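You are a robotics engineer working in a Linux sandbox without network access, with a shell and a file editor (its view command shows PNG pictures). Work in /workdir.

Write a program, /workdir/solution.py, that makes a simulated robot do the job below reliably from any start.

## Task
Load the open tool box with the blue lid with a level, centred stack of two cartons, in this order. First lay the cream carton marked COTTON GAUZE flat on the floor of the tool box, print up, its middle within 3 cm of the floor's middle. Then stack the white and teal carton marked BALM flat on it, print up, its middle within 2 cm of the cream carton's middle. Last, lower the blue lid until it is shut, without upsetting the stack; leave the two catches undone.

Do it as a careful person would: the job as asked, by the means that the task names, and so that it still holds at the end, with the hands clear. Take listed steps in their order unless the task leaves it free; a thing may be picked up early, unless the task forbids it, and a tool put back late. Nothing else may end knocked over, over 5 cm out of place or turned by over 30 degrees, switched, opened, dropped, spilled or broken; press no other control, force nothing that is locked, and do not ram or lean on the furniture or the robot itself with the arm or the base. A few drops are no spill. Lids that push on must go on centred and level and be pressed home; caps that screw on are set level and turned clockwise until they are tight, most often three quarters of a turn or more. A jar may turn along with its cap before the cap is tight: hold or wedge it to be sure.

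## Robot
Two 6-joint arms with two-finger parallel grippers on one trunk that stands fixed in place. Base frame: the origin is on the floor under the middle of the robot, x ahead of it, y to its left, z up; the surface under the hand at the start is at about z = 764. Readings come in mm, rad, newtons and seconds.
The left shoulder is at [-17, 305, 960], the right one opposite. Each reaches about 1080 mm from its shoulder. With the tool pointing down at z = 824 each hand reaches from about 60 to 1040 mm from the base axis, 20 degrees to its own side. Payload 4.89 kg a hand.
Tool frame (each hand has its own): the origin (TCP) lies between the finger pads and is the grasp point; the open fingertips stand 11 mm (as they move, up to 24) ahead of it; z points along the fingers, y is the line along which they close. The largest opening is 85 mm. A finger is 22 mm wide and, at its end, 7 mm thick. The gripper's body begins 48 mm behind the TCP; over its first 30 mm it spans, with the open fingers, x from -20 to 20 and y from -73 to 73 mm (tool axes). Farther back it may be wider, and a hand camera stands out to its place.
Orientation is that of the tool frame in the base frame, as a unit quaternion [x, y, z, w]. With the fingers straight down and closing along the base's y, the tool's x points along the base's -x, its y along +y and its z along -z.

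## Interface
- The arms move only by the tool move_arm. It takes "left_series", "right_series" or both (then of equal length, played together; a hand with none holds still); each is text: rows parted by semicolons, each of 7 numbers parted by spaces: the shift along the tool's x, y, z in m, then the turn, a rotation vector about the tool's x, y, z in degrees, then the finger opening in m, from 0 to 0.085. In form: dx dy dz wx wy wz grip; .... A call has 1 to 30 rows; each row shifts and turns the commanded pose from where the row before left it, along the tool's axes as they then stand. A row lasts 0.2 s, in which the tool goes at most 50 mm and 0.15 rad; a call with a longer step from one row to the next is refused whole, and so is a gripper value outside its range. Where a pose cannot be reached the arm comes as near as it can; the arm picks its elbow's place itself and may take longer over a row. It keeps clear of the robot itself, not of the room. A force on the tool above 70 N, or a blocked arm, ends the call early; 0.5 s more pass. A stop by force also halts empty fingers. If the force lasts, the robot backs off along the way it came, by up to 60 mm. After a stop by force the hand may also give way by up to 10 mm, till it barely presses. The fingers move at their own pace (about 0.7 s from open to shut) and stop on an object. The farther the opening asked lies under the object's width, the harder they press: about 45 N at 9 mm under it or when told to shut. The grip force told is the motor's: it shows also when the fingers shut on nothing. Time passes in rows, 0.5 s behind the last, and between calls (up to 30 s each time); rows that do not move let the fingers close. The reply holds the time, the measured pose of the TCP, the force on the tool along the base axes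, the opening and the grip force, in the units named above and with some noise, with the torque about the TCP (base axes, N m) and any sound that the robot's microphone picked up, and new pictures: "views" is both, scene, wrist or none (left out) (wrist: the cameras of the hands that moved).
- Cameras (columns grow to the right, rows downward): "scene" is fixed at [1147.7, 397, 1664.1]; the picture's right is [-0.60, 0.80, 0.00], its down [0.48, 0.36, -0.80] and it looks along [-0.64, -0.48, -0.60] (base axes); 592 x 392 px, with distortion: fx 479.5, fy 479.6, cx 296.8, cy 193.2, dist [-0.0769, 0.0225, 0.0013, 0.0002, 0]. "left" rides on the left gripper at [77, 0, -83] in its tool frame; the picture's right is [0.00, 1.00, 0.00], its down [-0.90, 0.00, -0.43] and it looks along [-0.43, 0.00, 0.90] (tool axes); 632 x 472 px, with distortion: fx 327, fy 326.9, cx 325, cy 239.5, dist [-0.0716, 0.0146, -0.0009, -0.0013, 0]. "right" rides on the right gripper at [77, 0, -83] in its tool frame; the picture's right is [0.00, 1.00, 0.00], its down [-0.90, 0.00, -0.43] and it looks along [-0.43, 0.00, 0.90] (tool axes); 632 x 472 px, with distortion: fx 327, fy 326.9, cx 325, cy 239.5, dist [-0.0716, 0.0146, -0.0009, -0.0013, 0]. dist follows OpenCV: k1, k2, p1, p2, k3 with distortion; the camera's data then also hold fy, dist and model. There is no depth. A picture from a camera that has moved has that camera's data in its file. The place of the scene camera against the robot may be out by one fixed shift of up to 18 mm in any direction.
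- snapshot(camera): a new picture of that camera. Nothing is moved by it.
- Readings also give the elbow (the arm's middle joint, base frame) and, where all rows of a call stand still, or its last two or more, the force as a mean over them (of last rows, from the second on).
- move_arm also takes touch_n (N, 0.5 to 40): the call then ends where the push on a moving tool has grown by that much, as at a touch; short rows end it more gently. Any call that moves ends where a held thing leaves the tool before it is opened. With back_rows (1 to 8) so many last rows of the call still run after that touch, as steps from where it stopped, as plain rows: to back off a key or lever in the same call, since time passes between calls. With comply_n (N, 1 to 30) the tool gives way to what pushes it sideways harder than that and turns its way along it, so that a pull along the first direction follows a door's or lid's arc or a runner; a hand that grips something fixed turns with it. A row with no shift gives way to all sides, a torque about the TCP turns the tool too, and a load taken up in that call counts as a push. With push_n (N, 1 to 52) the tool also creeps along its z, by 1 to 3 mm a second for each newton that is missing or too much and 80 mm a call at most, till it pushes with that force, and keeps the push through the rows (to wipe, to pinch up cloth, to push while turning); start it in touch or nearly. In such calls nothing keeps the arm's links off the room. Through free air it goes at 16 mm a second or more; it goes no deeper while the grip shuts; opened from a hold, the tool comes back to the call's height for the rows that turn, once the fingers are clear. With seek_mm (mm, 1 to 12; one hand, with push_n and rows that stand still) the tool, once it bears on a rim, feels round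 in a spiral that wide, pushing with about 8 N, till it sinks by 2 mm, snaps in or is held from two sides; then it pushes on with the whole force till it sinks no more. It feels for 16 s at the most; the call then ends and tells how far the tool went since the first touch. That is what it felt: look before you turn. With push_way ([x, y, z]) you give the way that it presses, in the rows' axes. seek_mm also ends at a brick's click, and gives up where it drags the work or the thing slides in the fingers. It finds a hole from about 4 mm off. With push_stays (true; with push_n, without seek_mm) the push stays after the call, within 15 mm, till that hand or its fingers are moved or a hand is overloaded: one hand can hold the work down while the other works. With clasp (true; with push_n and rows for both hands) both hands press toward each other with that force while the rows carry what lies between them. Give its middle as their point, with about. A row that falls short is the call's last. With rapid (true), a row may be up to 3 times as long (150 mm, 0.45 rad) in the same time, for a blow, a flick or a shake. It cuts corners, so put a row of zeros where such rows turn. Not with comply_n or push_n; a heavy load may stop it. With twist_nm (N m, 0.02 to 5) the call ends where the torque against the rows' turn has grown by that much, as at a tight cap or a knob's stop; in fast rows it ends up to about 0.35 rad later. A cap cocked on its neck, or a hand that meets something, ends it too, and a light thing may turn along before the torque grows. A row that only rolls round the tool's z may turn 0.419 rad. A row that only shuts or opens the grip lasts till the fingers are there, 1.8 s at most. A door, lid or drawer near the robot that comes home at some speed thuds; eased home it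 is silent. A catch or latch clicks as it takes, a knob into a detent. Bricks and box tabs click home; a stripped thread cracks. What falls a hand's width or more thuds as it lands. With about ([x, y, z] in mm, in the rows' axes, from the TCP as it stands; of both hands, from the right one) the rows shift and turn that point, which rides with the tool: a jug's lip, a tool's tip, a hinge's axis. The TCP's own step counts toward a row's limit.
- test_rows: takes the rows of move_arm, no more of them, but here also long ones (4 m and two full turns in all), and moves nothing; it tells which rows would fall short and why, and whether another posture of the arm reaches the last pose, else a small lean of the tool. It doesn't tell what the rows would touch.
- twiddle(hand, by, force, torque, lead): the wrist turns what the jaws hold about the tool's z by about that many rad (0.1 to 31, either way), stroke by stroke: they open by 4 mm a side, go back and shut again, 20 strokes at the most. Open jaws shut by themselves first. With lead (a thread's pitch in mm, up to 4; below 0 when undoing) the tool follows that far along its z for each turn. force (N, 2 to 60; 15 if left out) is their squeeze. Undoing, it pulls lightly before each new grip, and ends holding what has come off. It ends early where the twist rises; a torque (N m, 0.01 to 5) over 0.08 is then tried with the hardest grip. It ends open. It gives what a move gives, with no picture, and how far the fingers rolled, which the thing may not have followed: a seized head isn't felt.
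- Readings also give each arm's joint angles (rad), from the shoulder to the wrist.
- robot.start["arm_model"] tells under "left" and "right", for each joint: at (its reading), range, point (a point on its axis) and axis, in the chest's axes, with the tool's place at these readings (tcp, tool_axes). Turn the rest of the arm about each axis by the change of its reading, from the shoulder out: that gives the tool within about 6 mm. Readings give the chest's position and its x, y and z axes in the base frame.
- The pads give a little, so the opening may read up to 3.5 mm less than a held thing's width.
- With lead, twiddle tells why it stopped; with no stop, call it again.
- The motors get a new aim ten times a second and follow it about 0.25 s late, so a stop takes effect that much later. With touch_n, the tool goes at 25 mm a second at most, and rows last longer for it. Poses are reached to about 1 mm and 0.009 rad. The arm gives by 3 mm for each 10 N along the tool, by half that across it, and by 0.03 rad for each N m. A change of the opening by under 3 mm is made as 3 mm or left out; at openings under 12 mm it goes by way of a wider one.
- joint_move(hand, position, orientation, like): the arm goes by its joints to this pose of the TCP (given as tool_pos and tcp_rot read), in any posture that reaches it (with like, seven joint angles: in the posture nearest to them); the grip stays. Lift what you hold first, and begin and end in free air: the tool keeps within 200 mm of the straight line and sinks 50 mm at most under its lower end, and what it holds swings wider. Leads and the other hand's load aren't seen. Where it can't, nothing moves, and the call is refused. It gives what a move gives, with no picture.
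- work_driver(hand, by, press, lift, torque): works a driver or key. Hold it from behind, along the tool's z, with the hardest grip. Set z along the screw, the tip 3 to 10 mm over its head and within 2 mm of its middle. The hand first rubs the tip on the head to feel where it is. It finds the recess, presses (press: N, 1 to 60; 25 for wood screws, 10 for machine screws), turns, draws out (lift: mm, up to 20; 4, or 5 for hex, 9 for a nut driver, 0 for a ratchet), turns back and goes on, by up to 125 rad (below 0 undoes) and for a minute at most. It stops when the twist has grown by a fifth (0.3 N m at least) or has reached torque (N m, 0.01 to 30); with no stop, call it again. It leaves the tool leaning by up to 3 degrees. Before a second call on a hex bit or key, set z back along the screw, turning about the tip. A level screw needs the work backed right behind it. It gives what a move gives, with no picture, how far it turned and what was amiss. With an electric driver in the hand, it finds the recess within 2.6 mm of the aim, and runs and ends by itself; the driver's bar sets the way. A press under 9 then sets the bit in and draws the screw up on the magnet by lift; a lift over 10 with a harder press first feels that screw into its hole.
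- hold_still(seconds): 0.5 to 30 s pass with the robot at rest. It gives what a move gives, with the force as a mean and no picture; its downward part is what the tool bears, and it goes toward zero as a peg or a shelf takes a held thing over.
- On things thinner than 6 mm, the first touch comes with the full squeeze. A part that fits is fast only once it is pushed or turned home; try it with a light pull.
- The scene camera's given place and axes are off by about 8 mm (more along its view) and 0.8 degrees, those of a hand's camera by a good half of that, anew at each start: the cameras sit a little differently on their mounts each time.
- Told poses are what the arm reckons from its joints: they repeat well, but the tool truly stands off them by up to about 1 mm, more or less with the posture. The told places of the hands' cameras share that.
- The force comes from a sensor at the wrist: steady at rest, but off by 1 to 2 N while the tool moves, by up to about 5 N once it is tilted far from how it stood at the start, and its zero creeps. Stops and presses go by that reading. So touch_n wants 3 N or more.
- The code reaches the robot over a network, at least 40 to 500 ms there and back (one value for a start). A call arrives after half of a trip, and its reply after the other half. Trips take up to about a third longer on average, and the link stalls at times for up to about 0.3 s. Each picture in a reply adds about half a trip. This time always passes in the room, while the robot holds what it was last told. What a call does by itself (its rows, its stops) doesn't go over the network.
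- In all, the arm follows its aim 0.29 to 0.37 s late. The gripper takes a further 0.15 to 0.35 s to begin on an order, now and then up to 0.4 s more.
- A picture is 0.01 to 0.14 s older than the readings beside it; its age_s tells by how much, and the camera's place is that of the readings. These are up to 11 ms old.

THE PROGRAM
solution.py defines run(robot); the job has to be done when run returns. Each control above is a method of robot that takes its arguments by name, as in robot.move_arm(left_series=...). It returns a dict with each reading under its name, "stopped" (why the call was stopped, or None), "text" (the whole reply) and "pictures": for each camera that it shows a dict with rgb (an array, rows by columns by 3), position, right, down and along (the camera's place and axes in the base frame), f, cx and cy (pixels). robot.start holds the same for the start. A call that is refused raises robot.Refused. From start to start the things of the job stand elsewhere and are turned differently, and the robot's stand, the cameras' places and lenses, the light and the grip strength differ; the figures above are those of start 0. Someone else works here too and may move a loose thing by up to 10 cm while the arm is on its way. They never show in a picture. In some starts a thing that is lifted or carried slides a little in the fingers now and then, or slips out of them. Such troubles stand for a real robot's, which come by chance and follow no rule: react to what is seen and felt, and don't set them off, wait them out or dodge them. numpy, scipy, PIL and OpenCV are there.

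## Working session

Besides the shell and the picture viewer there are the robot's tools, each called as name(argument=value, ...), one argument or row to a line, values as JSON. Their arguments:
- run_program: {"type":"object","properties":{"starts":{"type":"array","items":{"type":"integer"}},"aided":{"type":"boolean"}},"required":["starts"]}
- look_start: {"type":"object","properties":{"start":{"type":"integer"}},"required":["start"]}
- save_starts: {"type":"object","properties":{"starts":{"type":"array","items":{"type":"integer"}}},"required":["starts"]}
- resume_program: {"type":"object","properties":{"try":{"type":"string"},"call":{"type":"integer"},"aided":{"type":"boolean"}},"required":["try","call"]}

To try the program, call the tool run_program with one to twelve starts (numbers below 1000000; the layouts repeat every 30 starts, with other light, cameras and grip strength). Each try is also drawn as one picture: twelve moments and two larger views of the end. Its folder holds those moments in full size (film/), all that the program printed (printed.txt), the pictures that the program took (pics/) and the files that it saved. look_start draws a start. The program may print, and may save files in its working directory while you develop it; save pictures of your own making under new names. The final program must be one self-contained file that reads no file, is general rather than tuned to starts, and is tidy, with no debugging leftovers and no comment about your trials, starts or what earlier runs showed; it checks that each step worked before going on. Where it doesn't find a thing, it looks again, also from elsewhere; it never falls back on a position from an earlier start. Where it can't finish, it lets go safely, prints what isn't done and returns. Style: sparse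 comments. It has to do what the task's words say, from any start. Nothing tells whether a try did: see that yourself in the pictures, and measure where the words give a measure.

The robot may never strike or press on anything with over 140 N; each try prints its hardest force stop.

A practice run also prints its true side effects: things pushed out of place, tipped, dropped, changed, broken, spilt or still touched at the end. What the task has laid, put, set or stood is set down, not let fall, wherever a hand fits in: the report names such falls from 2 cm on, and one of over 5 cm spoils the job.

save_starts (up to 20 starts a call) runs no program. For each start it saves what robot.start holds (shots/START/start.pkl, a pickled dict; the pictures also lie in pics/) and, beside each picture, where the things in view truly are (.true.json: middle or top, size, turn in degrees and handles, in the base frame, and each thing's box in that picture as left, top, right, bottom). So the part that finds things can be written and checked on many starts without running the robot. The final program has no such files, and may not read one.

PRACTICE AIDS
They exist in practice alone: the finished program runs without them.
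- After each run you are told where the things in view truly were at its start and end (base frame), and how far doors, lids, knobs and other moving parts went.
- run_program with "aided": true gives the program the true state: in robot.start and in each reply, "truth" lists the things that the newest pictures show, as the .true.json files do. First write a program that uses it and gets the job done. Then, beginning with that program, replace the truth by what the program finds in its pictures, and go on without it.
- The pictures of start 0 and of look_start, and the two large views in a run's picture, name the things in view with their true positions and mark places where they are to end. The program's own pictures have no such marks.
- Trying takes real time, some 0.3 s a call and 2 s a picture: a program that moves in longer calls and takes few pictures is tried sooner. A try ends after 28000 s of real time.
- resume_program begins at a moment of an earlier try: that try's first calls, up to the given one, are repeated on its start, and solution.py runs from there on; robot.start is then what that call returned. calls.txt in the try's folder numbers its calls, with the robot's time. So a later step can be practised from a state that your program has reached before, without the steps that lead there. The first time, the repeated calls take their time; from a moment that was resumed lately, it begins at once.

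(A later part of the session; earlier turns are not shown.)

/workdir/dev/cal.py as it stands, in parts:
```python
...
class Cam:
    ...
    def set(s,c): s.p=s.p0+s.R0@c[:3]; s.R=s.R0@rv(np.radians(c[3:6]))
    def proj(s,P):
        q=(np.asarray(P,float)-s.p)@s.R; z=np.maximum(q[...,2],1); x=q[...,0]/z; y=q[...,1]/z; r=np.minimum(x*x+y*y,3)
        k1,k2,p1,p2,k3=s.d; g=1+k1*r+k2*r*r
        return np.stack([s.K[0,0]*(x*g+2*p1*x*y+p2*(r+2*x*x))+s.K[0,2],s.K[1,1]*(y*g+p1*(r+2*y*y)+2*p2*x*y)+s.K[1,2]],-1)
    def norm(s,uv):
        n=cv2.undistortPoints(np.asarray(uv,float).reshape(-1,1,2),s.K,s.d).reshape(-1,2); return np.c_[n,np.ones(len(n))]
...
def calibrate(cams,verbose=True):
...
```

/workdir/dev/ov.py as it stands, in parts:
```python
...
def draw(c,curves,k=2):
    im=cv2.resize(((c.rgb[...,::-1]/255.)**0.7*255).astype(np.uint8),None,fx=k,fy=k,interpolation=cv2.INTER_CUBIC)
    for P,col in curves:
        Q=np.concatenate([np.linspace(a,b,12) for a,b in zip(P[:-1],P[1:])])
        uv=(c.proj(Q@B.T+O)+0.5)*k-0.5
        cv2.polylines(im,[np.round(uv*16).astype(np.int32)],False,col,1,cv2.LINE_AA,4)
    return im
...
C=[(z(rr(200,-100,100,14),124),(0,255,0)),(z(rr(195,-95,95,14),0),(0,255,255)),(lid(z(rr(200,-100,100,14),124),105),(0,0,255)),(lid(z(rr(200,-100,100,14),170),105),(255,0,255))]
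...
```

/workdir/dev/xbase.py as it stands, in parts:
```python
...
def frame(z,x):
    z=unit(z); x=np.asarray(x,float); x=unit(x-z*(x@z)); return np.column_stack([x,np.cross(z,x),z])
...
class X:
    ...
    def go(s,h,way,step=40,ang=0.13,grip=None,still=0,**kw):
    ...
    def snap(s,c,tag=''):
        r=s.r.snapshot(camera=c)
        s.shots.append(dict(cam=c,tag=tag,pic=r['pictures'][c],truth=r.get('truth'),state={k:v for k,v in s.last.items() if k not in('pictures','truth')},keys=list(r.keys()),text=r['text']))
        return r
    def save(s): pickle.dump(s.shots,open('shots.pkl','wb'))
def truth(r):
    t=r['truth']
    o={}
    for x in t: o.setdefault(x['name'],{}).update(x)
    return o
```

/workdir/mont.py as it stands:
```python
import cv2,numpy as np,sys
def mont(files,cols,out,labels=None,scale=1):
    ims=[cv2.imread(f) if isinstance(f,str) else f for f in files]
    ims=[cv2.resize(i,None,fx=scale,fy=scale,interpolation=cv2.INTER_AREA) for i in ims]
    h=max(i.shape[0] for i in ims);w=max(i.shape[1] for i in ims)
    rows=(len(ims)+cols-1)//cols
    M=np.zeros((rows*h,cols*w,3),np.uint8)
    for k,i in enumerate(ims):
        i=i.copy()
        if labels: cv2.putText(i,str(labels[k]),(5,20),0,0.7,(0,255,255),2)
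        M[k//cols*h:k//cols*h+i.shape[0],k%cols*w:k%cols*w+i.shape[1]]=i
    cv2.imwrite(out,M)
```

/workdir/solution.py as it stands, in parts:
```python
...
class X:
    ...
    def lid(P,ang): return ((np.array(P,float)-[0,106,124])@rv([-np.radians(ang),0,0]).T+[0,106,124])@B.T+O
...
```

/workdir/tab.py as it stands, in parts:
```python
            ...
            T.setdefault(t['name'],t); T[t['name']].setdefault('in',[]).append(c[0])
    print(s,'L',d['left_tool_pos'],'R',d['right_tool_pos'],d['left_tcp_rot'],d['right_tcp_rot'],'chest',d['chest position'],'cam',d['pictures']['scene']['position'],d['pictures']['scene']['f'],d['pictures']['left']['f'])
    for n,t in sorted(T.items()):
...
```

View /tmp/a.png

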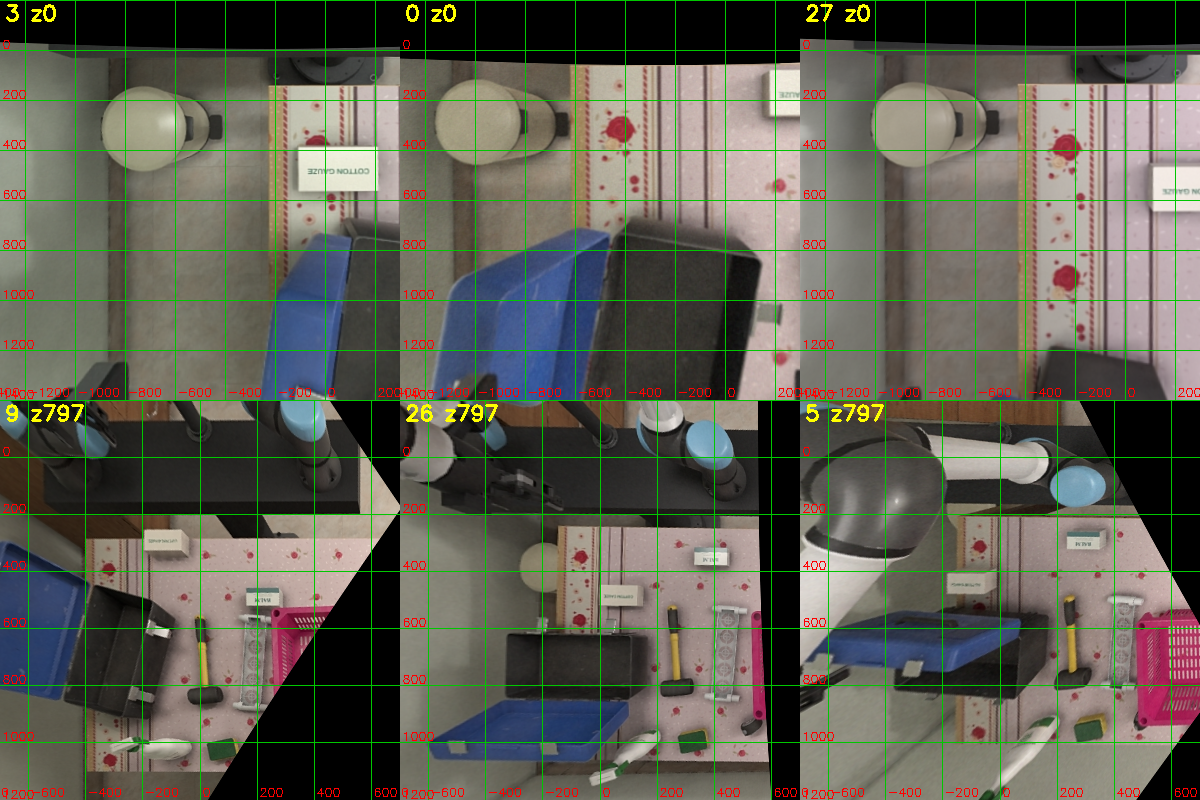

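```bash
cd /workdir; cat > dev/p1_geom.py <<'E'
"""Stack two cartons in the tool box and lower its lid. Lengths are mm in the base frame."""
import itertools

import cv2
import numpy as np
from scipy.optimize import least_squares
from scipy.spatial.transform import Rotation

HANDS = ("left", "right")
TABLE = 764.0
UP = np.array([0.0, 0.0, 1.0])
OPEN = 85.0

# Tool box frame: origin under the floor's middle, x along the hinge, y toward it.
FLOOR, RIM, LID_TOP, LID_OPEN = 4.0, 124.0, 170.0, 105.0
HINGE = np.array([0.0, 106.0, RIM])
BAR = np.array([0.0, 0.0, 196.0])
LIP = np.array([0.0, -110.0, 127.0])

GAUZE, BALM = "gauze carton", "balm carton"
SIZE = {GAUZE: np.array([130.0, 72.0, 45.0]), BALM: np.array([115.0, 62.0, 40.0])}


class Trouble(Exception):
    """A step failed; the message says what was seen or felt."""


def unit(v):
    return v / np.linalg.norm(v, axis=-1, keepdims=True)


def dot(a, b):
    return np.sum(a * b, axis=-1)


def pose(xyz=(0, 0, 0), turn=(0, 0, 0)):
    """4x4 pose from a position and a rotation vector in degrees."""
    T = np.eye(4)
    T[:3, :3] = Rotation.from_rotvec(np.array(turn, float), degrees=True).as_matrix()
    T[:3, 3] = xyz
    return T


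def inv(T):
    return np.linalg.inv(T)


def apply(T, points):
    return points @ np.swapaxes(T[..., :3, :3], -1, -2) + T[..., None, :3, 3]


def shifted(T, by):
    T = np.array(T)
    T[..., :3, 3] += by
    return T


def rotvec(T):
    return Rotation.from_matrix(T[..., :3, :3]).as_rotvec(degrees=True)


def apart(A, B):
    """Distance and angle between two poses."""
    return np.linalg.norm(A[:3, 3] - B[:3, 3]), np.linalg.norm(rotvec(inv(A) @ B))


def line(A, B, step=20.0, turn=6.0):
    """Poses after A up to B along a straight line."""
    dist, angle = apart(A, B)
    n = max(1, int(np.ceil(max(dist / step, angle / turn))))
    w, d = rotvec(inv(A) @ B), B[:3, 3] - A[:3, 3]
    return np.array([shifted(A @ pose(turn=w * k / n), d * k / n) for k in range(1, n + 1)])


def lid_pose(box, angle):
    """Pose of the lid, whose frame is the box's when it is shut."""
    return box @ pose(HINGE, (-angle, 0, 0)) @ pose(-HINGE)


def pointing_down(xyz, yaw=0.0, tilt=0.0):
    """Tool pose; at yaw 0 the camera is on the robot's side, and tilt > 0 points away from it."""
    return pose(xyz, (0, 0, yaw)) @ pose(turn=(0, 180 - tilt, 0))


def fingertip(opening):
    """How far the fingertips stand ahead of the TCP."""
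    return np.sqrt(57.5 ** 2 - (opening / 2 - 5.5) ** 2) - 33.0


def box_distance(points, middle, half):
    d = np.abs(points - middle) - half
    return np.linalg.norm(np.maximum(d, 0), axis=-1) + np.minimum(d.max(axis=-1), 0)


def segment_distance(points, a, b):
    a, ab = a[:, None], (b - a)[:, None]
    t = np.clip(dot(points - a, ab) / dot(ab, ab), 0, 1)
    return np.linalg.norm(points - a - t[..., None] * ab, axis=-1)


# ---------------------------------------------------------------- arms and free space

def hand_spheres(opening):
    """Rows of x, y, z, radius in the tool frame: (fingers, rest of the hand)."""
    y, tip = opening / 2, fingertip(opening)
    knuckle = (54 + opening * 0.095, -62 - opening ** 2 / 314)
    fingers, body = [], []
    for s in (-1, 1):
        fingers += [(x, s * (y + 3.7), tip - 3.5, 3.7) for x in (-7.5, 0, 7.5)]
        fingers += [(x, s * (y + 6.3), tip - z, 6.3) for x in (-5, 5) for z in (12, 22, 32)]
        for x in (-6, 6):
            body += [(x, s * (y + 14), tip - 45, 11), (x, s * (y + 25), tip - 52, 11),
                     (x, s * knuckle[0], knuckle[1], 11),
                     (x, s * (y + 25 + knuckle[0]) / 2, (tip - 52 + knuckle[1]) / 2, 11)]
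        body += [(0, s * 18, -68, 22), (0, s * 22, -88, 22), (-50, s * 11, -85, 9), (-50, s * 11, -118, 9)]
    body += [(0, 0, -68, 22), (0, 0, -116, 42), (0, 0, -145, 43), (80, 0, -97, 27), (50, 0, -112, 12)]
    return np.array(fingers, float), np.array(body, float)


class Arm:
    """Closed-form kinematics of one arm, elbow up and wrist unflipped."""
    UPPER, FORE, OFFSET, WRIST, TOOL = 425.0, 392.0, 134.0, 100.0, 242.0

    def __init__(self, start, name):
        model = start["arm_model"][name]
        self.name, self.side = name, 1.0 if name == "left" else -1.0
        self.base = np.array(model["point"][0]) + start["chest position"]
        self.limits = np.delete(np.array(model["range"]), 2, axis=0)

    def solve(self, T):
        """Joint angles, the points and axes along the arm, and whether each pose is well in reach."""
        x, z = T[:, :3, 0], T[:, :3, 2]
        wrist = T[:, :3, 3] - self.TOOL * z
        r = wrist - self.base
        flat = np.maximum(np.hypot(r[:, 0], r[:, 1]), self.OFFSET)
        heading = np.arctan2(r[:, 1], r[:, 0]) + self.side * np.arcsin(self.OFFSET / flat)
        ahead = np.stack([np.cos(heading), np.sin(heading), 0 * heading], axis=1)
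        out = self.side * np.cross(UP, ahead)
        bend = np.arccos(np.clip(-dot(z, out), -1, 1))
        pitch = np.arctan2(-dot(z, ahead), -z[:, 2])
        link = ahead * np.cos(pitch)[:, None] - UP * np.sin(pitch)[:, None]
        u, v = dot(r - self.WRIST * link, ahead), (r - self.WRIST * link)[:, 2]
        c = (u * u + v * v - self.UPPER ** 2 - self.FORE ** 2) / (2 * self.UPPER * self.FORE)
        elbow = np.arccos(np.clip(c, -1, 1))
        lift = np.arctan2(u, v) - np.arctan2(self.FORE * np.sin(elbow), self.UPPER + self.FORE * np.cos(elbow))
        roll = np.arctan2(self.side * dot(np.cross(link, x), z), -dot(link, x))
        q = np.stack([-self.side * heading, lift, elbow, lift + elbow - pitch, bend, roll], axis=1)
        ok = np.all((q > self.limits[:, 0] + 0.1) & (q < self.limits[:, 1] - 0.1), axis=1)
        ok &= (elbow > 0.3) & (np.sin(bend) > 0.35) & (flat > 230)
        knee = self.base + self.UPPER * (ahead * np.sin(lift)[:, None] + UP * np.cos(lift)[:, None])
        return q, ok, (knee, wrist, link, out)

    def links(self, T, points):
        """Capsules (end, end, radius): shoulder, upper arm, elbow, forearm and three at the wrist."""
        knee, wrist, link, out = points
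        base, z, first = self.base + 0 * out, T[:, :3, 2], wrist - self.WRIST * link
        return [(base, base - 158 * out, 62), (base - 138 * out, knee - 138 * out, 52),
                (knee + 0 * out, knee - 147 * out, 57), (knee - 7 * out, first + 127 * out, 40),
                (first + 147 * out, first, 42), (first, wrist, 42), (wrist - 20 * z, wrist + 70 * z, 42)]

    def with_roll(self, T, roll):
        """The poses turned about the tool's z so that the last joint reads roll."""
        change = -self.side * np.degrees(roll - self.solve(T)[0][:, 5])
        return np.array([t @ pose(turn=(0, 0, c)) for t, c in zip(T, change)])


def beads(capsules, counts):
    """Spheres along capsules: centres (pose, sphere, 3) and radii."""
    centres = [a[:, None] + np.linspace(0, 1, n)[:, None] * (b - a)[:, None] for (a, b, _), n in zip(capsules, counts)]
    return np.concatenate(centres, axis=1), np.repeat([c[2] for c in capsules], counts).astype(float)


class World:
    """What is known of the things, and how much room a pose leaves around them."""
    ARM_MARGIN, CLUTTER, WALL, ROOMY = 10.0, 45.0, 770.0, 15.0

    def __init__(self):
        self.table = TABLE
        self.box, self.lid = None, LID_OPEN
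        self.cartons = {}
        self.tools = {}
        self.arms = {}

    def tub_distance(self, points):
        p = apply(inv(self.box), points)
        wall = np.abs(box_distance(p[..., :2], 0, np.array([187.5, 87.5])) - 10) - 3.5
        above = p[..., 2] - RIM
        tub = np.hypot(np.maximum(wall, 0), np.maximum(above, 0)) + np.minimum(np.maximum(wall, above), 0)
        p[..., 0] = np.abs(p[..., 0])
        return np.minimum(tub, box_distance(p, (112, -128, 96), (20, 28, 22)))

    def lid_distance(self, points, angles=None, bar=True):
        angles = [self.lid] if angles is None else angles
        p = apply(inv(np.array([lid_pose(self.box, a) for a in angles])), points)
        d = box_distance(p, (0, -2, (RIM + LID_TOP) / 2), (200, 102, (LID_TOP - RIM) / 2))
        return np.minimum(d, box_distance(p, (0, 0, 186), (72, 8, 16))) if bar else d

    def carton_distance(self, points, skip):
        d = np.full(points.shape[:-1], np.inf)
        for name, T in self.cartons.items():
            if name != skip:
                d = np.minimum(d, box_distance(apply(inv(T), points), 0, SIZE[name] / 2))
        return d

    def room(self, hand, T, opening=OPEN, target=None, load=None, lid_angles=None):
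        """Least gap for each tool pose, at most ROOMY, and -inf where it is out of reach.

        The fingers may touch target: a carton or "lid". load holds points of a held thing.
        """
        arm = self.arms[hand]
        _, ok, points = arm.solve(T)
        result = np.full(len(T), -np.inf)
        if not ok.any():
            return result
        T, points = T[ok], [p[ok] for p in points]
        angles = None if lid_angles is None else np.asarray(lid_angles)[ok]
        links = arm.links(T, points)
        centres, radii = beads(links[1:], (5, 3, 11, 4, 2, 3))
        fingers, body = hand_spheres(opening)
        groups = [("arm", centres, radii + self.ARM_MARGIN), ("body", apply(T, body[:, :3]), body[:, 3]),
                  ("fingers", apply(T, fingers[:, :3]), fingers[:, 3])]
        if load is not None:
            groups.append(("load", apply(T, load), np.zeros(len(load))))
        idle = "right" if hand == "left" else "left"
        at = self.tools[idle][None]
        others = self.arms[idle].links(at, self.arms[idle].solve(at)[2])
        others.append((at[:, :3, 3] - 100 * at[:, :3, 2], at[:, :3, 3] - 60 * at[:, :3, 2], 100))
        least = np.full(len(T), self.ROOMY)
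        for part, p, r in groups:
            gaps = [box_distance(p, (14, 0, 740), (140, 552, 58)) - 5, self.WALL - np.abs(p[..., 1]),
                    np.hypot(p[..., 0] + 80, p[..., 1]) - 50,
                    self.carton_distance(p, target if part in ("fingers", "load") or load is not None else None)]
            gaps += [segment_distance(p, a, b) - radius - 25 for a, b, radius in others]
            if part == "arm":
                gaps.append(p[..., 2] - self.table - self.CLUTTER)
            else:
                gaps += [segment_distance(p, a, b) - radius - 12 for a, b, radius in links[:4]]
                gaps.append(p[..., 2] - self.table + (-12 if part == "body" else self.ROOMY))
            if self.box is not None and not (part == "fingers" and target == "lid"):
                gaps += [self.tub_distance(p), self.lid_distance(p, angles, bar=target != "lid" or part == "arm")]
            least = np.minimum(least, (np.minimum.reduce(gaps) - r).min(axis=1))
        result[ok] = least
        return result

    def path_room(self, hand, path, *args, **kwargs):
        """Least gap along a path, -inf if a joint would have to jump."""
        q, ok, _ = self.arms[hand].solve(path)
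        if not ok.all() or (len(q) > 1 and np.abs(np.diff(q, axis=0)).max() > 0.6):
            return -np.inf
        return self.room(hand, path, *args, **kwargs).min()
E
cat > dev/tk.py <<'E'
import sys,pickle; sys.path.insert(0,'/workdir/dev')
from p1_geom import *
st=pickle.load(open('shots/0/start.pkl','rb'))
for f in('003_start0','004_start0','006_start0'):
  err=[]
  for s in pickle.load(open(f'runs/{f}/shots.pkl','rb')):
    for h in HANDS:
        A=Arm(st,h); T=pose(s['state'][h+'_tool_pos']); T[:3,:3]=Rotation.from_quat(s['state'][h+'_tcp_rot']).as_matrix()
        q,ok,pts=A.solve(T[None]); e=q[0]-np.delete(s['state'][h+'_joint angles'],2)
        if abs(e).max()>0.012: print(h,e.round(3),ok,q.round(2))
        err.append(abs(e).max())
  print(np.median(err))
E
python3 dev/tk.py
```

```text
left [ 0.001  0.01  -0.019 -0.01   0.001 -0.001] [False] [[0.58 0.94 0.   0.91 1.55 0.52]]
left [ 0.001  0.01  -0.019 -0.01   0.001 -0.001] [False] [[0.58 0.94 0.   0.91 1.55 0.52]]
0.001210137091767205
right [-0.    -0.003  0.001  0.012 -0.     0.012] [False] [[-0.14  0.01  1.8   0.33  0.14 -3.05]]
0.00145664063269213
0.0009670075966961289
```

```bash
cd /workdir; cat dev/p1_geom.py dev/xbase.py > solution.py; cat >> solution.py <<'E'
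def run(robot):
    x=X(robot); T=truth(robot.start)
    def g(h,P,**k): return x.go(h,[(t[:3,3],t[:3,:3]) for t in P],**k)
    box=pose(np.array(T['tool box']['top'])-[0,0,4],(0,0,T['tool box']['yaw']))
    g('left',[pointing_down([350,520,1200])])
    for p,yaw in[([400,-100,1180],0),([400,-20,1100],70),([370,50,1100],-60)]:
        g('right',[pointing_down(p,yaw)],still=2); x.snap('right','cal')
    for p,yaw,tilt in[([273,6,900],-90,0),([273,60,900],-90,25),([350,6,900],0,-20),([350,6,900],90,0),([320,230,900],90,0),([350,230,900],0,-20),([320,120,900],90,30)]:
        g('right',[pointing_down(p,yaw,tilt)],still=2); x.snap('right','carton')
    g('right',[pointing_down([330,-100,1200]),pointing_down([400,-500,1200],0,0)])
    for p,yaw,tilt in[([560,-520,1170],0,10),([400,-480,1050],0,50),([480,-600,1000],30,60)]:
        g('right',[pointing_down(p,yaw,tilt)],still=2); x.snap('right','handle')
    x.save()
E
```

```text
(no output)
```

run_program(
  starts=[0],
  aided=true,
)

```text
start 0: the program ran to its end; ended at 52 s after 28 calls; force stops 0; side effects: none; picture: runs/007_start0/film.png
truly, at the start (base frame, mm): gauze box middle [273.0, 6.0, 786.0], turned -90.0 degrees; tool box top [684.0, -231.0, 768.0], turned 169.0 degrees; balm box middle [265.0, 250.0, 784.0], turned -90.0 degrees; tool box lid middle [651.0, -403.0, 983.0], turned to 105.0 degrees (shut 0.0, open 105.0); right tool box catch middle [599.0, -78.0, 855.0], turned to 100.0 degrees (shut 0.0, open 100.0)
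truly, at the end (base frame, mm): gauze box middle [273.0, 6.0, 786.0], turned -90.0 degrees; tool box top [684.0, -231.0, 768.0], turned 169.0 degrees; balm box middle [265.0, 250.0, 784.0], turned -90.0 degrees; tool box lid middle [651.0, -403.0, 983.0], turned to 105.0 degrees (shut 0.0, open 105.0)
truly, parts that move: tool box lid turns from 0 (shut) to 105 (open) degrees: 105 at the start, 105 to 105 on the way, 105 at the end; right tool box catch turns from 0 (shut) to 100 (open) degrees: 100 at the start, 100 to 100 on the way, 100 at the end
```

```bash
cd /workdir; cat > dev/ov2.py <<'E'
import sys; sys.path.insert(0,'/workdir/dev'); sys.path.insert(0,'/workdir')
from ov import *
S=pickle.load(open('runs/007_start0/shots.pkl','rb'))
L=[Cam(s['pic']) for s in S]
v=calibrate(L[:3])
for c in L: c.set(v)
mont([L[i].rgb[...,::-1] for i in(3,5,6,7,8,9)],3,'/tmp/a.png',None,0.8)
H=[(lid(np.array([[-65,0,170],[-65,0,196],[65,0,196],[65,0,170]]),105),(0,255,255)),(lid(np.array([[-32,-100,127],[-32,-110,127],[32,-110,127],[32,-100,127]]),105),(0,255,255))]
mont([draw(L[i],C[2:]+H,1.5)[150:,250:850] for i in(10,11,12)],3,'/tmp/b.png')
E
python3 dev/ov2.py
```

```text
[ 6.45  0.25 -1.45 -0.32  0.11  0.62 -0.47] 340 0.879614177850442 7.472619629051138
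```

View /tmp/a.png

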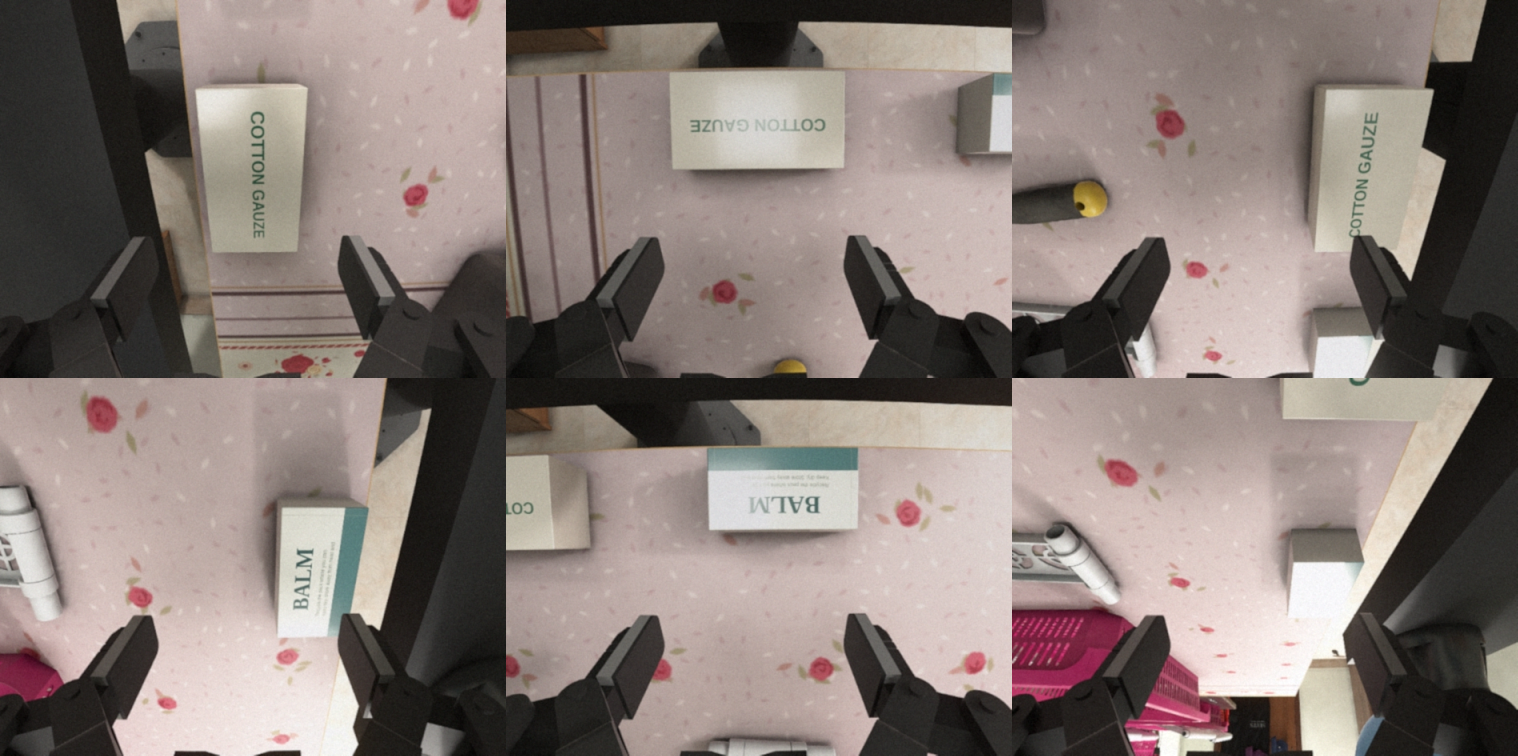

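View /tmp/b.png

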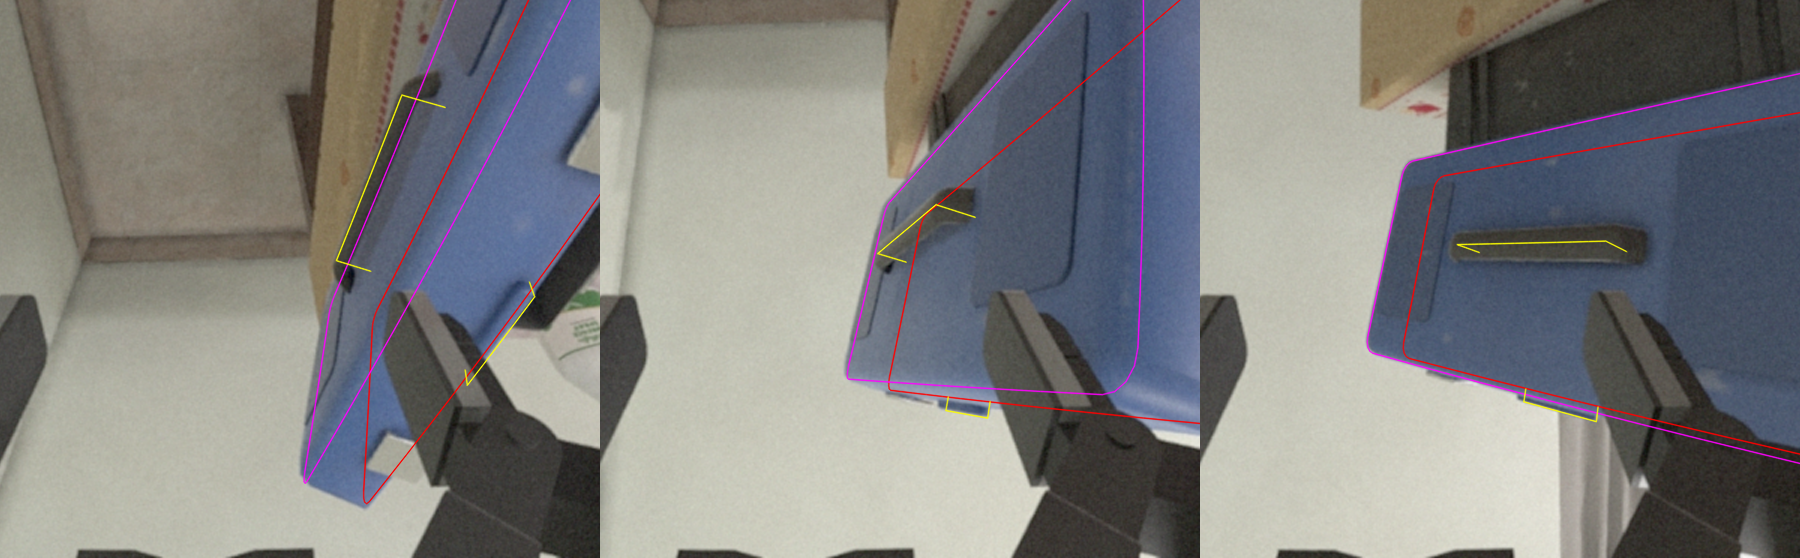

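```bash
cd /workdir; cat >> dev/ov2.py <<'E'
def rect(c,fn,u0,u1,w0,w1,k,st):
    U,W=np.meshgrid(np.arange(u0,u1,1/k),np.arange(w0,w1,1/k))
    uv=c.proj(fn(U.ravel(),W.ravel())).reshape(U.shape+(2,)).astype(np.float32)
    im=cv2.remap(((c.rgb[...,::-1]/255.)**0.7*255).astype(np.uint8),uv[...,0],uv[...,1],cv2.INTER_CUBIC)
    for u in range(-300,301,st):
        cv2.line(im,(int((u-u0)*k),0),(int((u-u0)*k),9999),(0,0,255) if u==0 else (0,200,0),1); cv2.putText(im,str(u),(int((u-u0)*k)+2,im.shape[0]-3),0,0.35,(0,0,200),1)
        cv2.line(im,(0,int((u-w0)*k)),(9999,int((u-w0)*k)),(0,0,255) if u==0 else (0,200,0),1); cv2.putText(im,str(u),(2,int((u-w0)*k)-2),0,0.35,(0,0,200),1)
    return im
W=lambda P:lid(P,105)@B.T+O
o=[rect(L[10],lambda u,w:W(np.c_[u,-10+0*u,w]),-90,90,120,220,3,10),rect(L[12],lambda u,w:W(np.c_[u,w,196+0*u]),-90,90,-50,50,3,10),rect(L[10],lambda u,w:W(np.c_[u,-108+0*u,w]),-90,90,100,200,3,10),
 rect(L[12],lambda u,w:W(np.c_[u,w,133+0*u]),-90,90,-150,-50,3,10),
 rect(L[5],lambda u,w:np.c_[273-w,6-u,809+0*u],-90,90,-50,50,3,10),rect(L[8],lambda u,w:np.c_[265-w,250-u,804+0*u],-90,90,-50,50,3,10)]
mont(o,3,'/tmp/a.png')
E
python3 dev/ov2.py
```

```text
[ 6.45  0.25 -1.45 -0.32  0.11  0.62 -0.47] 340 0.879614177850442 7.472619629051138
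```

View /tmp/a.png

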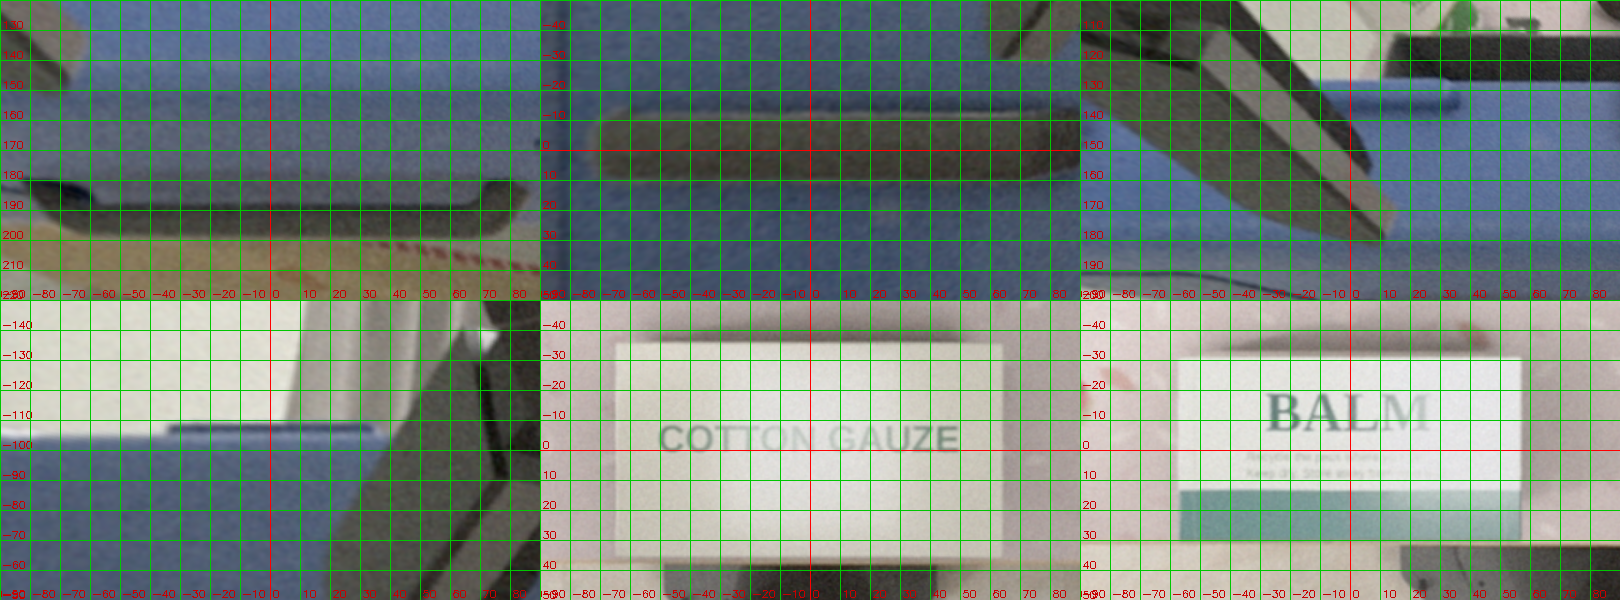

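```bash
cd /workdir; sed -i 's/^BAR = .*/BAR = np.array([0.0, 0.0, 191.0])/; s/^LIP = .*/LIP = np.array([0.0, -107.0, 126.0])/; s/(0, 0, 186), (72, 8, 16)/(0, 0, 183), (80, 11, 14)/' dev/p1_geom.py
cat > dev/lay.py <<'E'
import json,pickle,numpy as np
def truth(s):
    T={}
    for c in ['scene','left','right']:
        for t in json.load(open(f'/workdir/shots/{s}/pics/000_{c}.true.json'))['things']: T.setdefault(t['name'],{}).update(t)
    l=T['tool box lid']; h=np.array(l['centre'][:2])-l['pivot'][:2]
    if 'top' in T.get('tool box',{}): b=T['tool box']['top'][:2]+[T['tool box']['yaw']]
    else:
        a=np.arctan2(-l['axis'][1],-l['axis'][0]); b=[l['pivot'][0]+106*np.sin(a),l['pivot'][1]-106*np.cos(a),np.degrees(a)]
    return np.array(b,float),T['gauze box']['centre'],T['balm box']['centre']
def start(s): return pickle.load(open(f'/workdir/shots/{s}/start.pkl','rb'))
E
cat > dev/tl.py <<'E'
import sys,time; sys.path.insert(0,'/workdir/dev')
from p1_geom import *
import lay
def world(s):
    st=lay.start(s); b,g,m=lay.truth(s); w=World(); w.box=pose([b[0],b[1],764],(0,0,b[2]))
    w.arms={h:Arm(st,h) for h in HANDS}; w.tools={'left':pointing_down([330,520,1250],0),'right':pointing_down([330,-520,1250],0)}
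    w.cartons={GAUZE:pose([g[0],g[1],764+22.5],(0,0,-90)),BALM:pose([m[0],m[1],784],(0,0,-90))}
    return w
if __name__=='__main__':
  A=np.linspace(105,0,22)
  for s in range(30):
    w=world(s); w.cartons={}; out=[]
    for h in HANDS:
        ok=[]
        for tilt in(-55,-45,-30,-15,0,15,30,45,55):
            r=[]
            for flip in(0,180):
                t=np.radians(tilt); G=pose([0,0,176+24.2*np.cos(t)+11*abs(np.sin(t))],(0,180+tilt,0))@pose(turn=(0,0,flip))
                P=np.array([lid_pose(w.box,a)@G for a in A])
                r.append(w.path_room(h,P,50,'lid',None,A))
            if max(r)>0: ok.append('%d:%.0f'%(tilt,max(r)))
        out.append(h[0]+' '+' '.join(ok))
    print(s,lay.truth(s)[0].round(),' | '.join(out))
E
python3 dev/tl.py
```

```text
0 [ 684. -231.  169.] l  | r 
1 [757. -94. 178.] l  | r -15:15
2 [750. -90. 180.] l  | r -15:15
3 [654.   9. 172.] l  | r -30:15
4 [580. -11. 180.] l  | r -55:15 -45:15 -30:15 -15:15
5 [662. -45.  86.] l  | r 
6 [686.   4. 174.] l  | r -30:15 -15:15
7 [751. -74. 175.] l  | r -15:15
8 [750. -40. 180.] l  | r -15:15
9 [ 713. -253.  165.] l  | r 
10 [696. -51. -23.] l  | r 
11 [750. -40. 180.] l  | r -15:15
12 [ 614.  -35. -169.] l  | r -30:15 -15:15 0:15
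13 [ 770.  -77. -177.] l  | r 
14 [ 664.  -67. -161.] l  | r 0:15
15 [ 646.    8. -170.] l  | r -30:15 -15:15 0:15
16 [ 750. -140.  180.] l  | r 
17 [666. -65. 173.] l  | r -45:15 -30:15 -15:15
18 [ 836. -108.  172.] l  | r 
19 [661. -46. 154.] l  | r -55:15 -45:15 -30:15
20 [ 625.  -74. -175.] l  | r -45:1 -30:15 -15:15 0:15
21 [ 660. -153.  -30.] l  | r 
22 [ 700. -200.  175.] l  | r 
23 [689. -15. 177.] l  | r -30:15 -15:15
24 [750. -90. 180.] l  | r -15:15
25 [750. -40. 180.] l  | r -15:15
26 [705. -49. -90.] l  | r 
27 [ 882. -178.  169.] l  | r 
28 [ 670. -153. -179.] l  | r -30:8
29 [662. -83. 162.] l  | r -55:15 -45:15 -30:15
```

```bash
cd /workdir; cat > dev/tl2.py <<'E'
import sys,time; sys.path.insert(0,'/workdir/dev')
from tl import *
def fork(box,angle,lean0,side0,side1,flip,depth=None):
    slope=np.interp(angle,[8,55,70,105],[40,0,0,lean0]); side=np.interp(angle,[10,105],[side1,side0])
    opening=np.interp(angle,[30,55],[85,58])
    if depth is None: depth=np.interp(angle,[2,10,70,105],[6,20,20,20-lean0*0.5])
    s=np.radians(side); t=fingertip(opening)
    frame=pose(LIP,(-slope,0,0))   # y: down the pad, z: pad normal
    tcp=[-(t*np.sin(s)-11*np.cos(s)*np.sign(s)),depth-t*np.cos(s)-11*abs(np.sin(s)),opening/2-np.interp(angle,[55,70,105],[0,0,7-lean0*0.3])]
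    return lid_pose(box,angle)@frame@pose(tcp,(0,0,-side))@pose(turn=(-90,0,0))@pose(turn=(0,0,flip)),opening
if __name__=='__main__':
  A=np.linspace(105,0,22)
  for s in range(30):
    w=world(s); w.cartons={}; out=[]
    for h in HANDS:
        ok=[]
        for lean0,s0,s1,flip in itertools.product((0,-30),(-45,-25,0,25,45),(-45,-25,0,25,45),(0,180)):
            F=[fork(w.box,a,lean0,s0,s1,flip) for a in A]; P=np.array([f[0] for f in F])
            q,k,_=w.arms[h].solve(P)
            if not k.all(): continue
            r=min(w.path_room(h,P[:11],58,'lid',None,A[:11]),w.path_room(h,P[10:],85,'lid',None,A[10:]))
            if r>-5: ok.append((round(r),lean0,s0,s1,flip))
        ok.sort(key=lambda o:(-o[0],abs(o[3])+abs(o[2])-o[1]))
        out.append(h[0]+' %d '%len(ok)+str(ok[:2]))
    print(s,lay.truth(s)[0].round(),' | '.join(out))
E
time python3 dev/tl2.py
```

```text
0 [ 684. -231.  169.] l 0 [] | r 16 [(13, 0, 0, 0, 0), (13, 0, -25, 0, 0)]
1 [757. -94. 178.] l 1 [(5, -30, -45, -25, 180)] | r 4 [(-2, 0, 0, -25, 0), (-2, 0, -25, -25, 0)]
2 [750. -90. 180.] l 2 [(5, -30, -45, 0, 180), (5, -30, -45, -25, 180)] | r 5 [(-2, 0, 0, -25, 0), (-2, 0, -25, -25, 0)]
3 [654.   9. 172.] l 14 [(13, 0, -25, 0, 0), (13, -30, 0, 0, 0)] | r 10 [(10, 0, 0, -25, 180), (10, 0, -25, -25, 180)]
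4 [580. -11. 180.] l 14 [(13, 0, -25, 0, 0), (13, -30, 0, 0, 0)] | r 24 [(13, 0, 0, 0, 0), (13, 0, -25, 0, 0)]
5 [662. -45.  86.] l 0 [] | r 0 []
6 [686.   4. 174.] l 14 [(13, 0, -25, 0, 0), (13, -30, 0, 0, 0)] | r 8 [(10, 0, -25, -25, 180), (10, -30, 0, -25, 180)]
7 [751. -74. 175.] l 6 [(13, -30, -25, 0, 0), (10, 0, -45, -25, 180)] | r 6 [(10, -30, 0, -25, 180), (10, 0, -45, -25, 180)]
8 [750. -40. 180.] l 6 [(13, -30, -25, 0, 0), (10, 0, -45, -25, 180)] | r 5 [(10, -30, 0, -25, 180), (-2, 0, 0, -25, 0)]
9 [ 713. -253.  165.] l 0 [] | r 18 [(13, 0, 0, 0, 0), (13, 0, -25, 0, 0)]
10 [696. -51. -23.] l 4 [(-2, 0, 0, 25, 180), (-2, 0, 25, 25, 180)] | r 14 [(13, -30, 0, 0, 0), (13, -30, 0, 0, 180)]
11 [750. -40. 180.] l 6 [(13, -30, -25, 0, 0), (10, 0, -45, -25, 180)] | r 5 [(10, -30, 0, -25, 180), (-2, 0, 0, -25, 0)]
12 [ 614.  -35. -169.] l 14 [(13, -30, 0, 0, 0), (13, -30, 0, 0, 180)] | r 14 [(13, 0, 0, 0, 0), (13, 0, -25, 0, 0)]
13 [ 770.  -77. -177.] l 2 [(5, -30, -45, 0, 180), (5, -30, -45, -25, 180)] | r 4 [(-2, 0, 0, -25, 0), (-2, 0, -25, -25, 0)]
14 [ 664.  -67. -161.] l 9 [(13, -30, -25, 0, 0), (13, -30, -25, 0, 180)] | r 12 [(13, 0, 0, 0, 0), (13, 0, -25, 0, 0)]
15 [ 646.    8. -170.] l 14 [(13, -30, 0, 0, 0), (13, -30, 0, 0, 180)] | r 11 [(13, 0, 0, 0, 0), (13, 0, -25, 0, 0)]
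16 [ 750. -140.  180.] l 0 [] | r 10 [(13, 0, 0, 0, 0), (13, 0, -25, 0, 0)]
17 [666. -65. 173.] l 6 [(13, -30, -25, 0, 0), (10, 0, -45, -25, 180)] | r 13 [(10, 0, -25, -25, 180), (10, -30, 0, -25, 180)]
18 [ 836. -108.  172.] l 0 [] | r 0 []
19 [661. -46. 154.] l 9 [(13, 0, -25, 0, 0), (13, -30, 0, 0, 0)] | r 0 []
20 [ 625.  -74. -175.] l 14 [(13, -30, 0, 0, 0), (13, -30, 0, 0, 180)] | r 16 [(13, 0, 0, 0, 0), (13, 0, -25, 0, 0)]
21 [ 660. -153.  -30.] l 4 [(-2, 0, 0, 25, 180), (-2, 0, 25, 25, 180)] | r 24 [(13, 0, 25, 0, 0), (13, 0, 25, 0, 180)]
22 [ 700. -200.  175.] l 0 [] | r 14 [(13, 0, 0, 0, 0), (13, 0, -25, 0, 0)]
23 [689. -15. 177.] l 14 [(13, 0, -25, 0, 0), (13, -30, 0, 0, 0)] | r 8 [(10, 0, -25, -25, 180), (10, -30, 0, -25, 180)]
24 [750. -90. 180.] l 2 [(5, -30, -45, 0, 180), (5, -30, -45, -25, 180)] | r 5 [(-2, 0, 0, -25, 0), (-2, 0, -25, -25, 0)]
25 [750. -40. 180.] l 6 [(13, -30, -25, 0, 0), (10, 0, -45, -25, 180)] | r 5 [(10, -30, 0, -25, 180), (-2, 0, 0, -25, 0)]
26 [705. -49. -90.] l 8 [(13, -30, 25, 0, 0), (13, -30, 25, 0, 180)] | r 8 [(13, -30, -25, 0, 0), (13, -30, -25, 0, 180)]
27 [ 882. -178.  169.] l 0 [] | r 0 []
28 [ 670. -153. -179.] l 2 [(5, -30, -45, 0, 180), (5, -30, -45, -25, 180)] | r 16 [(13, 0, 0, 0, 0), (13, 0, -25, 0, 0)]
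29 [662. -83. 162.] l 14 [(13, 0, -25, 0, 0), (13, -30, 0, 0, 0)] | r 15 [(10, 0, 0, -25, 180), (10, 0, -25, -25, 180)]
real	0m17.276s
user	0m17.246s
sys	0m0.078s
```

```bash
cd /workdir; cat > dev/tl3.py <<'E'
import sys,time; sys.path.insert(0,'/workdir/dev')
from tl import *
def bar_grip(lean,side,flip):
    R=pose(turn=(lean,0,0))@pose(turn=(0,180+side,0))@pose(turn=(0,0,flip))
    fingers=hand_spheres(25)[0]
    low=(apply(R,fingers[:,:3])[:,2]-fingers[:,3]).min()
    back=(BAR[2]+low-(LID_TOP+4))/R[2,2]
    return shifted(R,BAR+back*R[:3,2])
if __name__=='__main__':
  A=np.linspace(105,0,22)
  print(bar_grip(25,0,0).round(1),bar_grip(25,45,0).round(1),bar_grip(0,0,0).round(1))
  for s in range(30):
    w=world(s); w.cartons={}; out=[]
    for h in HANDS:
      for lean in(0,15,25,35):
        ok=[]
        for tilt in(-45,-30,-15,0,15,30,45):
            r=[w.path_room(h,np.array([lid_pose(w.box,a)@bar_grip(lean,tilt,flip) for a in A]),50,'lid',None,A) for flip in(0,180)]
            if max(r)>5: ok.append('%d'%(tilt))
        if ok: out.append(h[0]+str(lean)+': '+' '.join(ok))
    print(s,lay.truth(s)[0].round(),' | '.join(out))
E
time python3 dev/tl3.py
```

```text
[[ -1.    0.    0.    0. ]
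 [  0.    0.9   0.4   5.7]
 [ -0.    0.4  -0.9 178.8]
 [  0.    0.    0.    1. ]] [[ -0.7   0.   -0.7 -12.7]
 [ -0.3   0.9   0.3   5.4]
 [  0.6   0.4  -0.6 179.5]
 [  0.    0.    0.    1. ]] [[ -1.    0.    0.    0. ]
 [  0.    1.    0.    0. ]
 [ -0.    0.   -1.  183.7]
 [  0.    0.    0.    1. ]]
0 [ 684. -231.  169.] 
1 [757. -94. 178.] r0: -15 | r15: -15
2 [750. -90. 180.] r0: -15 | r15: -15
3 [654.   9. 172.] r0: -45 -30 | r15: -30 30
4 [580. -11. 180.] r0: -45 -30 -15 | r15: -30 -15
5 [662. -45.  86.] l15: 0 15 30 | r15: -30 -15
6 [686.   4. 174.] r0: -30 | r15: -15 30
7 [751. -74. 175.] r0: -15 | r15: -15
8 [750. -40. 180.] r0: -15 | r15: -15
9 [ 713. -253.  165.] 
10 [696. -51. -23.] l15: 0
11 [750. -40. 180.] r0: -15 | r15: -15
12 [ 614.  -35. -169.] r0: -30 -15 0 | r15: -30 -15 0
13 [ 770.  -77. -177.] r15: -15
14 [ 664.  -67. -161.] r0: 0 | r15: -15 0
15 [ 646.    8. -170.] r0: -30 -15 | r15: -30 -15 0
16 [ 750. -140.  180.] r0: -15 | r15: -15 0
17 [666. -65. 173.] r0: -45 -30 -15 | r15: -30 -15
18 [ 836. -108.  172.] 
19 [661. -46. 154.] r0: -45 | r15: -30 15
20 [ 625.  -74. -175.] r0: -30 -15 0 | r15: -30 -15 0
21 [ 660. -153.  -30.] 
22 [ 700. -200.  175.] 
23 [689. -15. 177.] r0: -30 -15 | r15: -15
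24 [750. -90. 180.] r0: -15 | r15: -15
25 [750. -40. 180.] r0: -15 | r15: -15
26 [705. -49. -90.] 
27 [ 882. -178.  169.] 
28 [ 670. -153. -179.] r0: -30 | r15: -30 -15
29 [662. -83. 162.] r0: -45 -30 | r15: -30 30
real	0m7.375s
user	0m7.422s
sys	0m0.085s
```

```bash
cd /workdir; sed -i 's/return shifted(R,BAR+back\*R\[:3,2\])/return shifted(R,BAR-back*R[:3,2])/; s/w=world(s); w.cartons={}; out=\[\]/w=world(s); w.cartons={}; out=[]; w.WALL=max(770,abs(w.box[1,3])+650)/; s/(-45,-30,-15,0,15,30,45)/(-45,-30,-15,0,15,30,40,50)/; s/lean in(0,15,25,35)/lean in(0,20,30)/' dev/tl3.py; python3 dev/tl3.py | tail -32
```

```text
 [ -0.    0.   -1.  198.3]
 [  0.    0.    0.    1. ]]
0 [ 684. -231.  169.] r0: -45 -30 -15 0 | r20: -45 -30 -15 0 50 | r30: -30 -15 0 50
1 [757. -94. 178.] r0: -15 | r20: 40 50 | r30: 0 40 50
2 [750. -90. 180.] r0: -15 | r20: -15 0 50 | r30: 0 40 50
3 [654.   9. 172.] r0: -30 | r20: -15 30 40 50 | r30: 30 40 50
4 [580. -11. 180.] r0: -45 -30 -15 | r20: -45 -30 -15 50 | r30: -30 -15 0 40 50
5 [662. -45.  86.] l20: 0 15 30 40 50 | l30: 15 30 40 50 | r20: -30 -15 | r30: -45 -30 -15 0
6 [686.   4. 174.] r0: -30 | r20: -15 30 40 50 | r30: 30 40 50
7 [751. -74. 175.] r0: -15 | r20: 40 50 | r30: 0 40 50
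8 [750. -40. 180.] r0: -15 | r20: 40 50 | r30: 0 40 50
9 [ 713. -253.  165.] r0: -45 -30 -15 0 | r20: -30 -15 0 50 | r30: -30 -15 0 50
10 [696. -51. -23.] l20: 0 | l30: -15 0
11 [750. -40. 180.] r0: -15 | r20: 40 50 | r30: 0 40 50
12 [ 614.  -35. -169.] r0: -30 -15 0 | r20: -30 -15 0 | r30: -30 -15 0 15 50
13 [ 770.  -77. -177.] r20: 0 50 | r30: 0 40 50
14 [ 664.  -67. -161.] r0: 0 | r20: -15 0 15 | r30: -15 0 15
15 [ 646.    8. -170.] r0: -30 -15 | r20: -15 0 50 | r30: -15 0 50
16 [ 750. -140.  180.] r0: -15 | r20: -15 0 50 | r30: -15 0 50
17 [666. -65. 173.] r0: -45 -30 -15 | r20: -30 -15 40 50 | r30: -15 0 40 50
18 [ 836. -108.  172.] r20: 40 50 | r30: 30 40 50
19 [661. -46. 154.] r0: -45 -30 | r20: -30 30 | r30: 15 30 40 50
20 [ 625.  -74. -175.] r0: -30 -15 0 | r20: -30 -15 0 50 | r30: -30 -15 0 50
21 [ 660. -153.  -30.] l30: -45 0
22 [ 700. -200.  175.] r0: -30 -15 0 | r20: -30 -15 0 | r30: -30 -15 0 50
23 [689. -15. 177.] r0: -30 -15 | r20: -15 40 50 | r30: 30 40 50
24 [750. -90. 180.] r0: -15 | r20: -15 0 50 | r30: 0 40 50
25 [750. -40. 180.] r0: -15 | r20: 40 50 | r30: 0 40 50
26 [705. -49. -90.] 
27 [ 882. -178.  169.] r20: 40 50 | r30: 30 40 50
28 [ 670. -153. -179.] r0: -30 -15 0 | r20: -30 -15 0 | r30: -30 -15 0 15 50
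29 [662. -83. 162.] r0: -45 -30 | r20: -30 -15 30 40 | r30: -15 30 40 50
```

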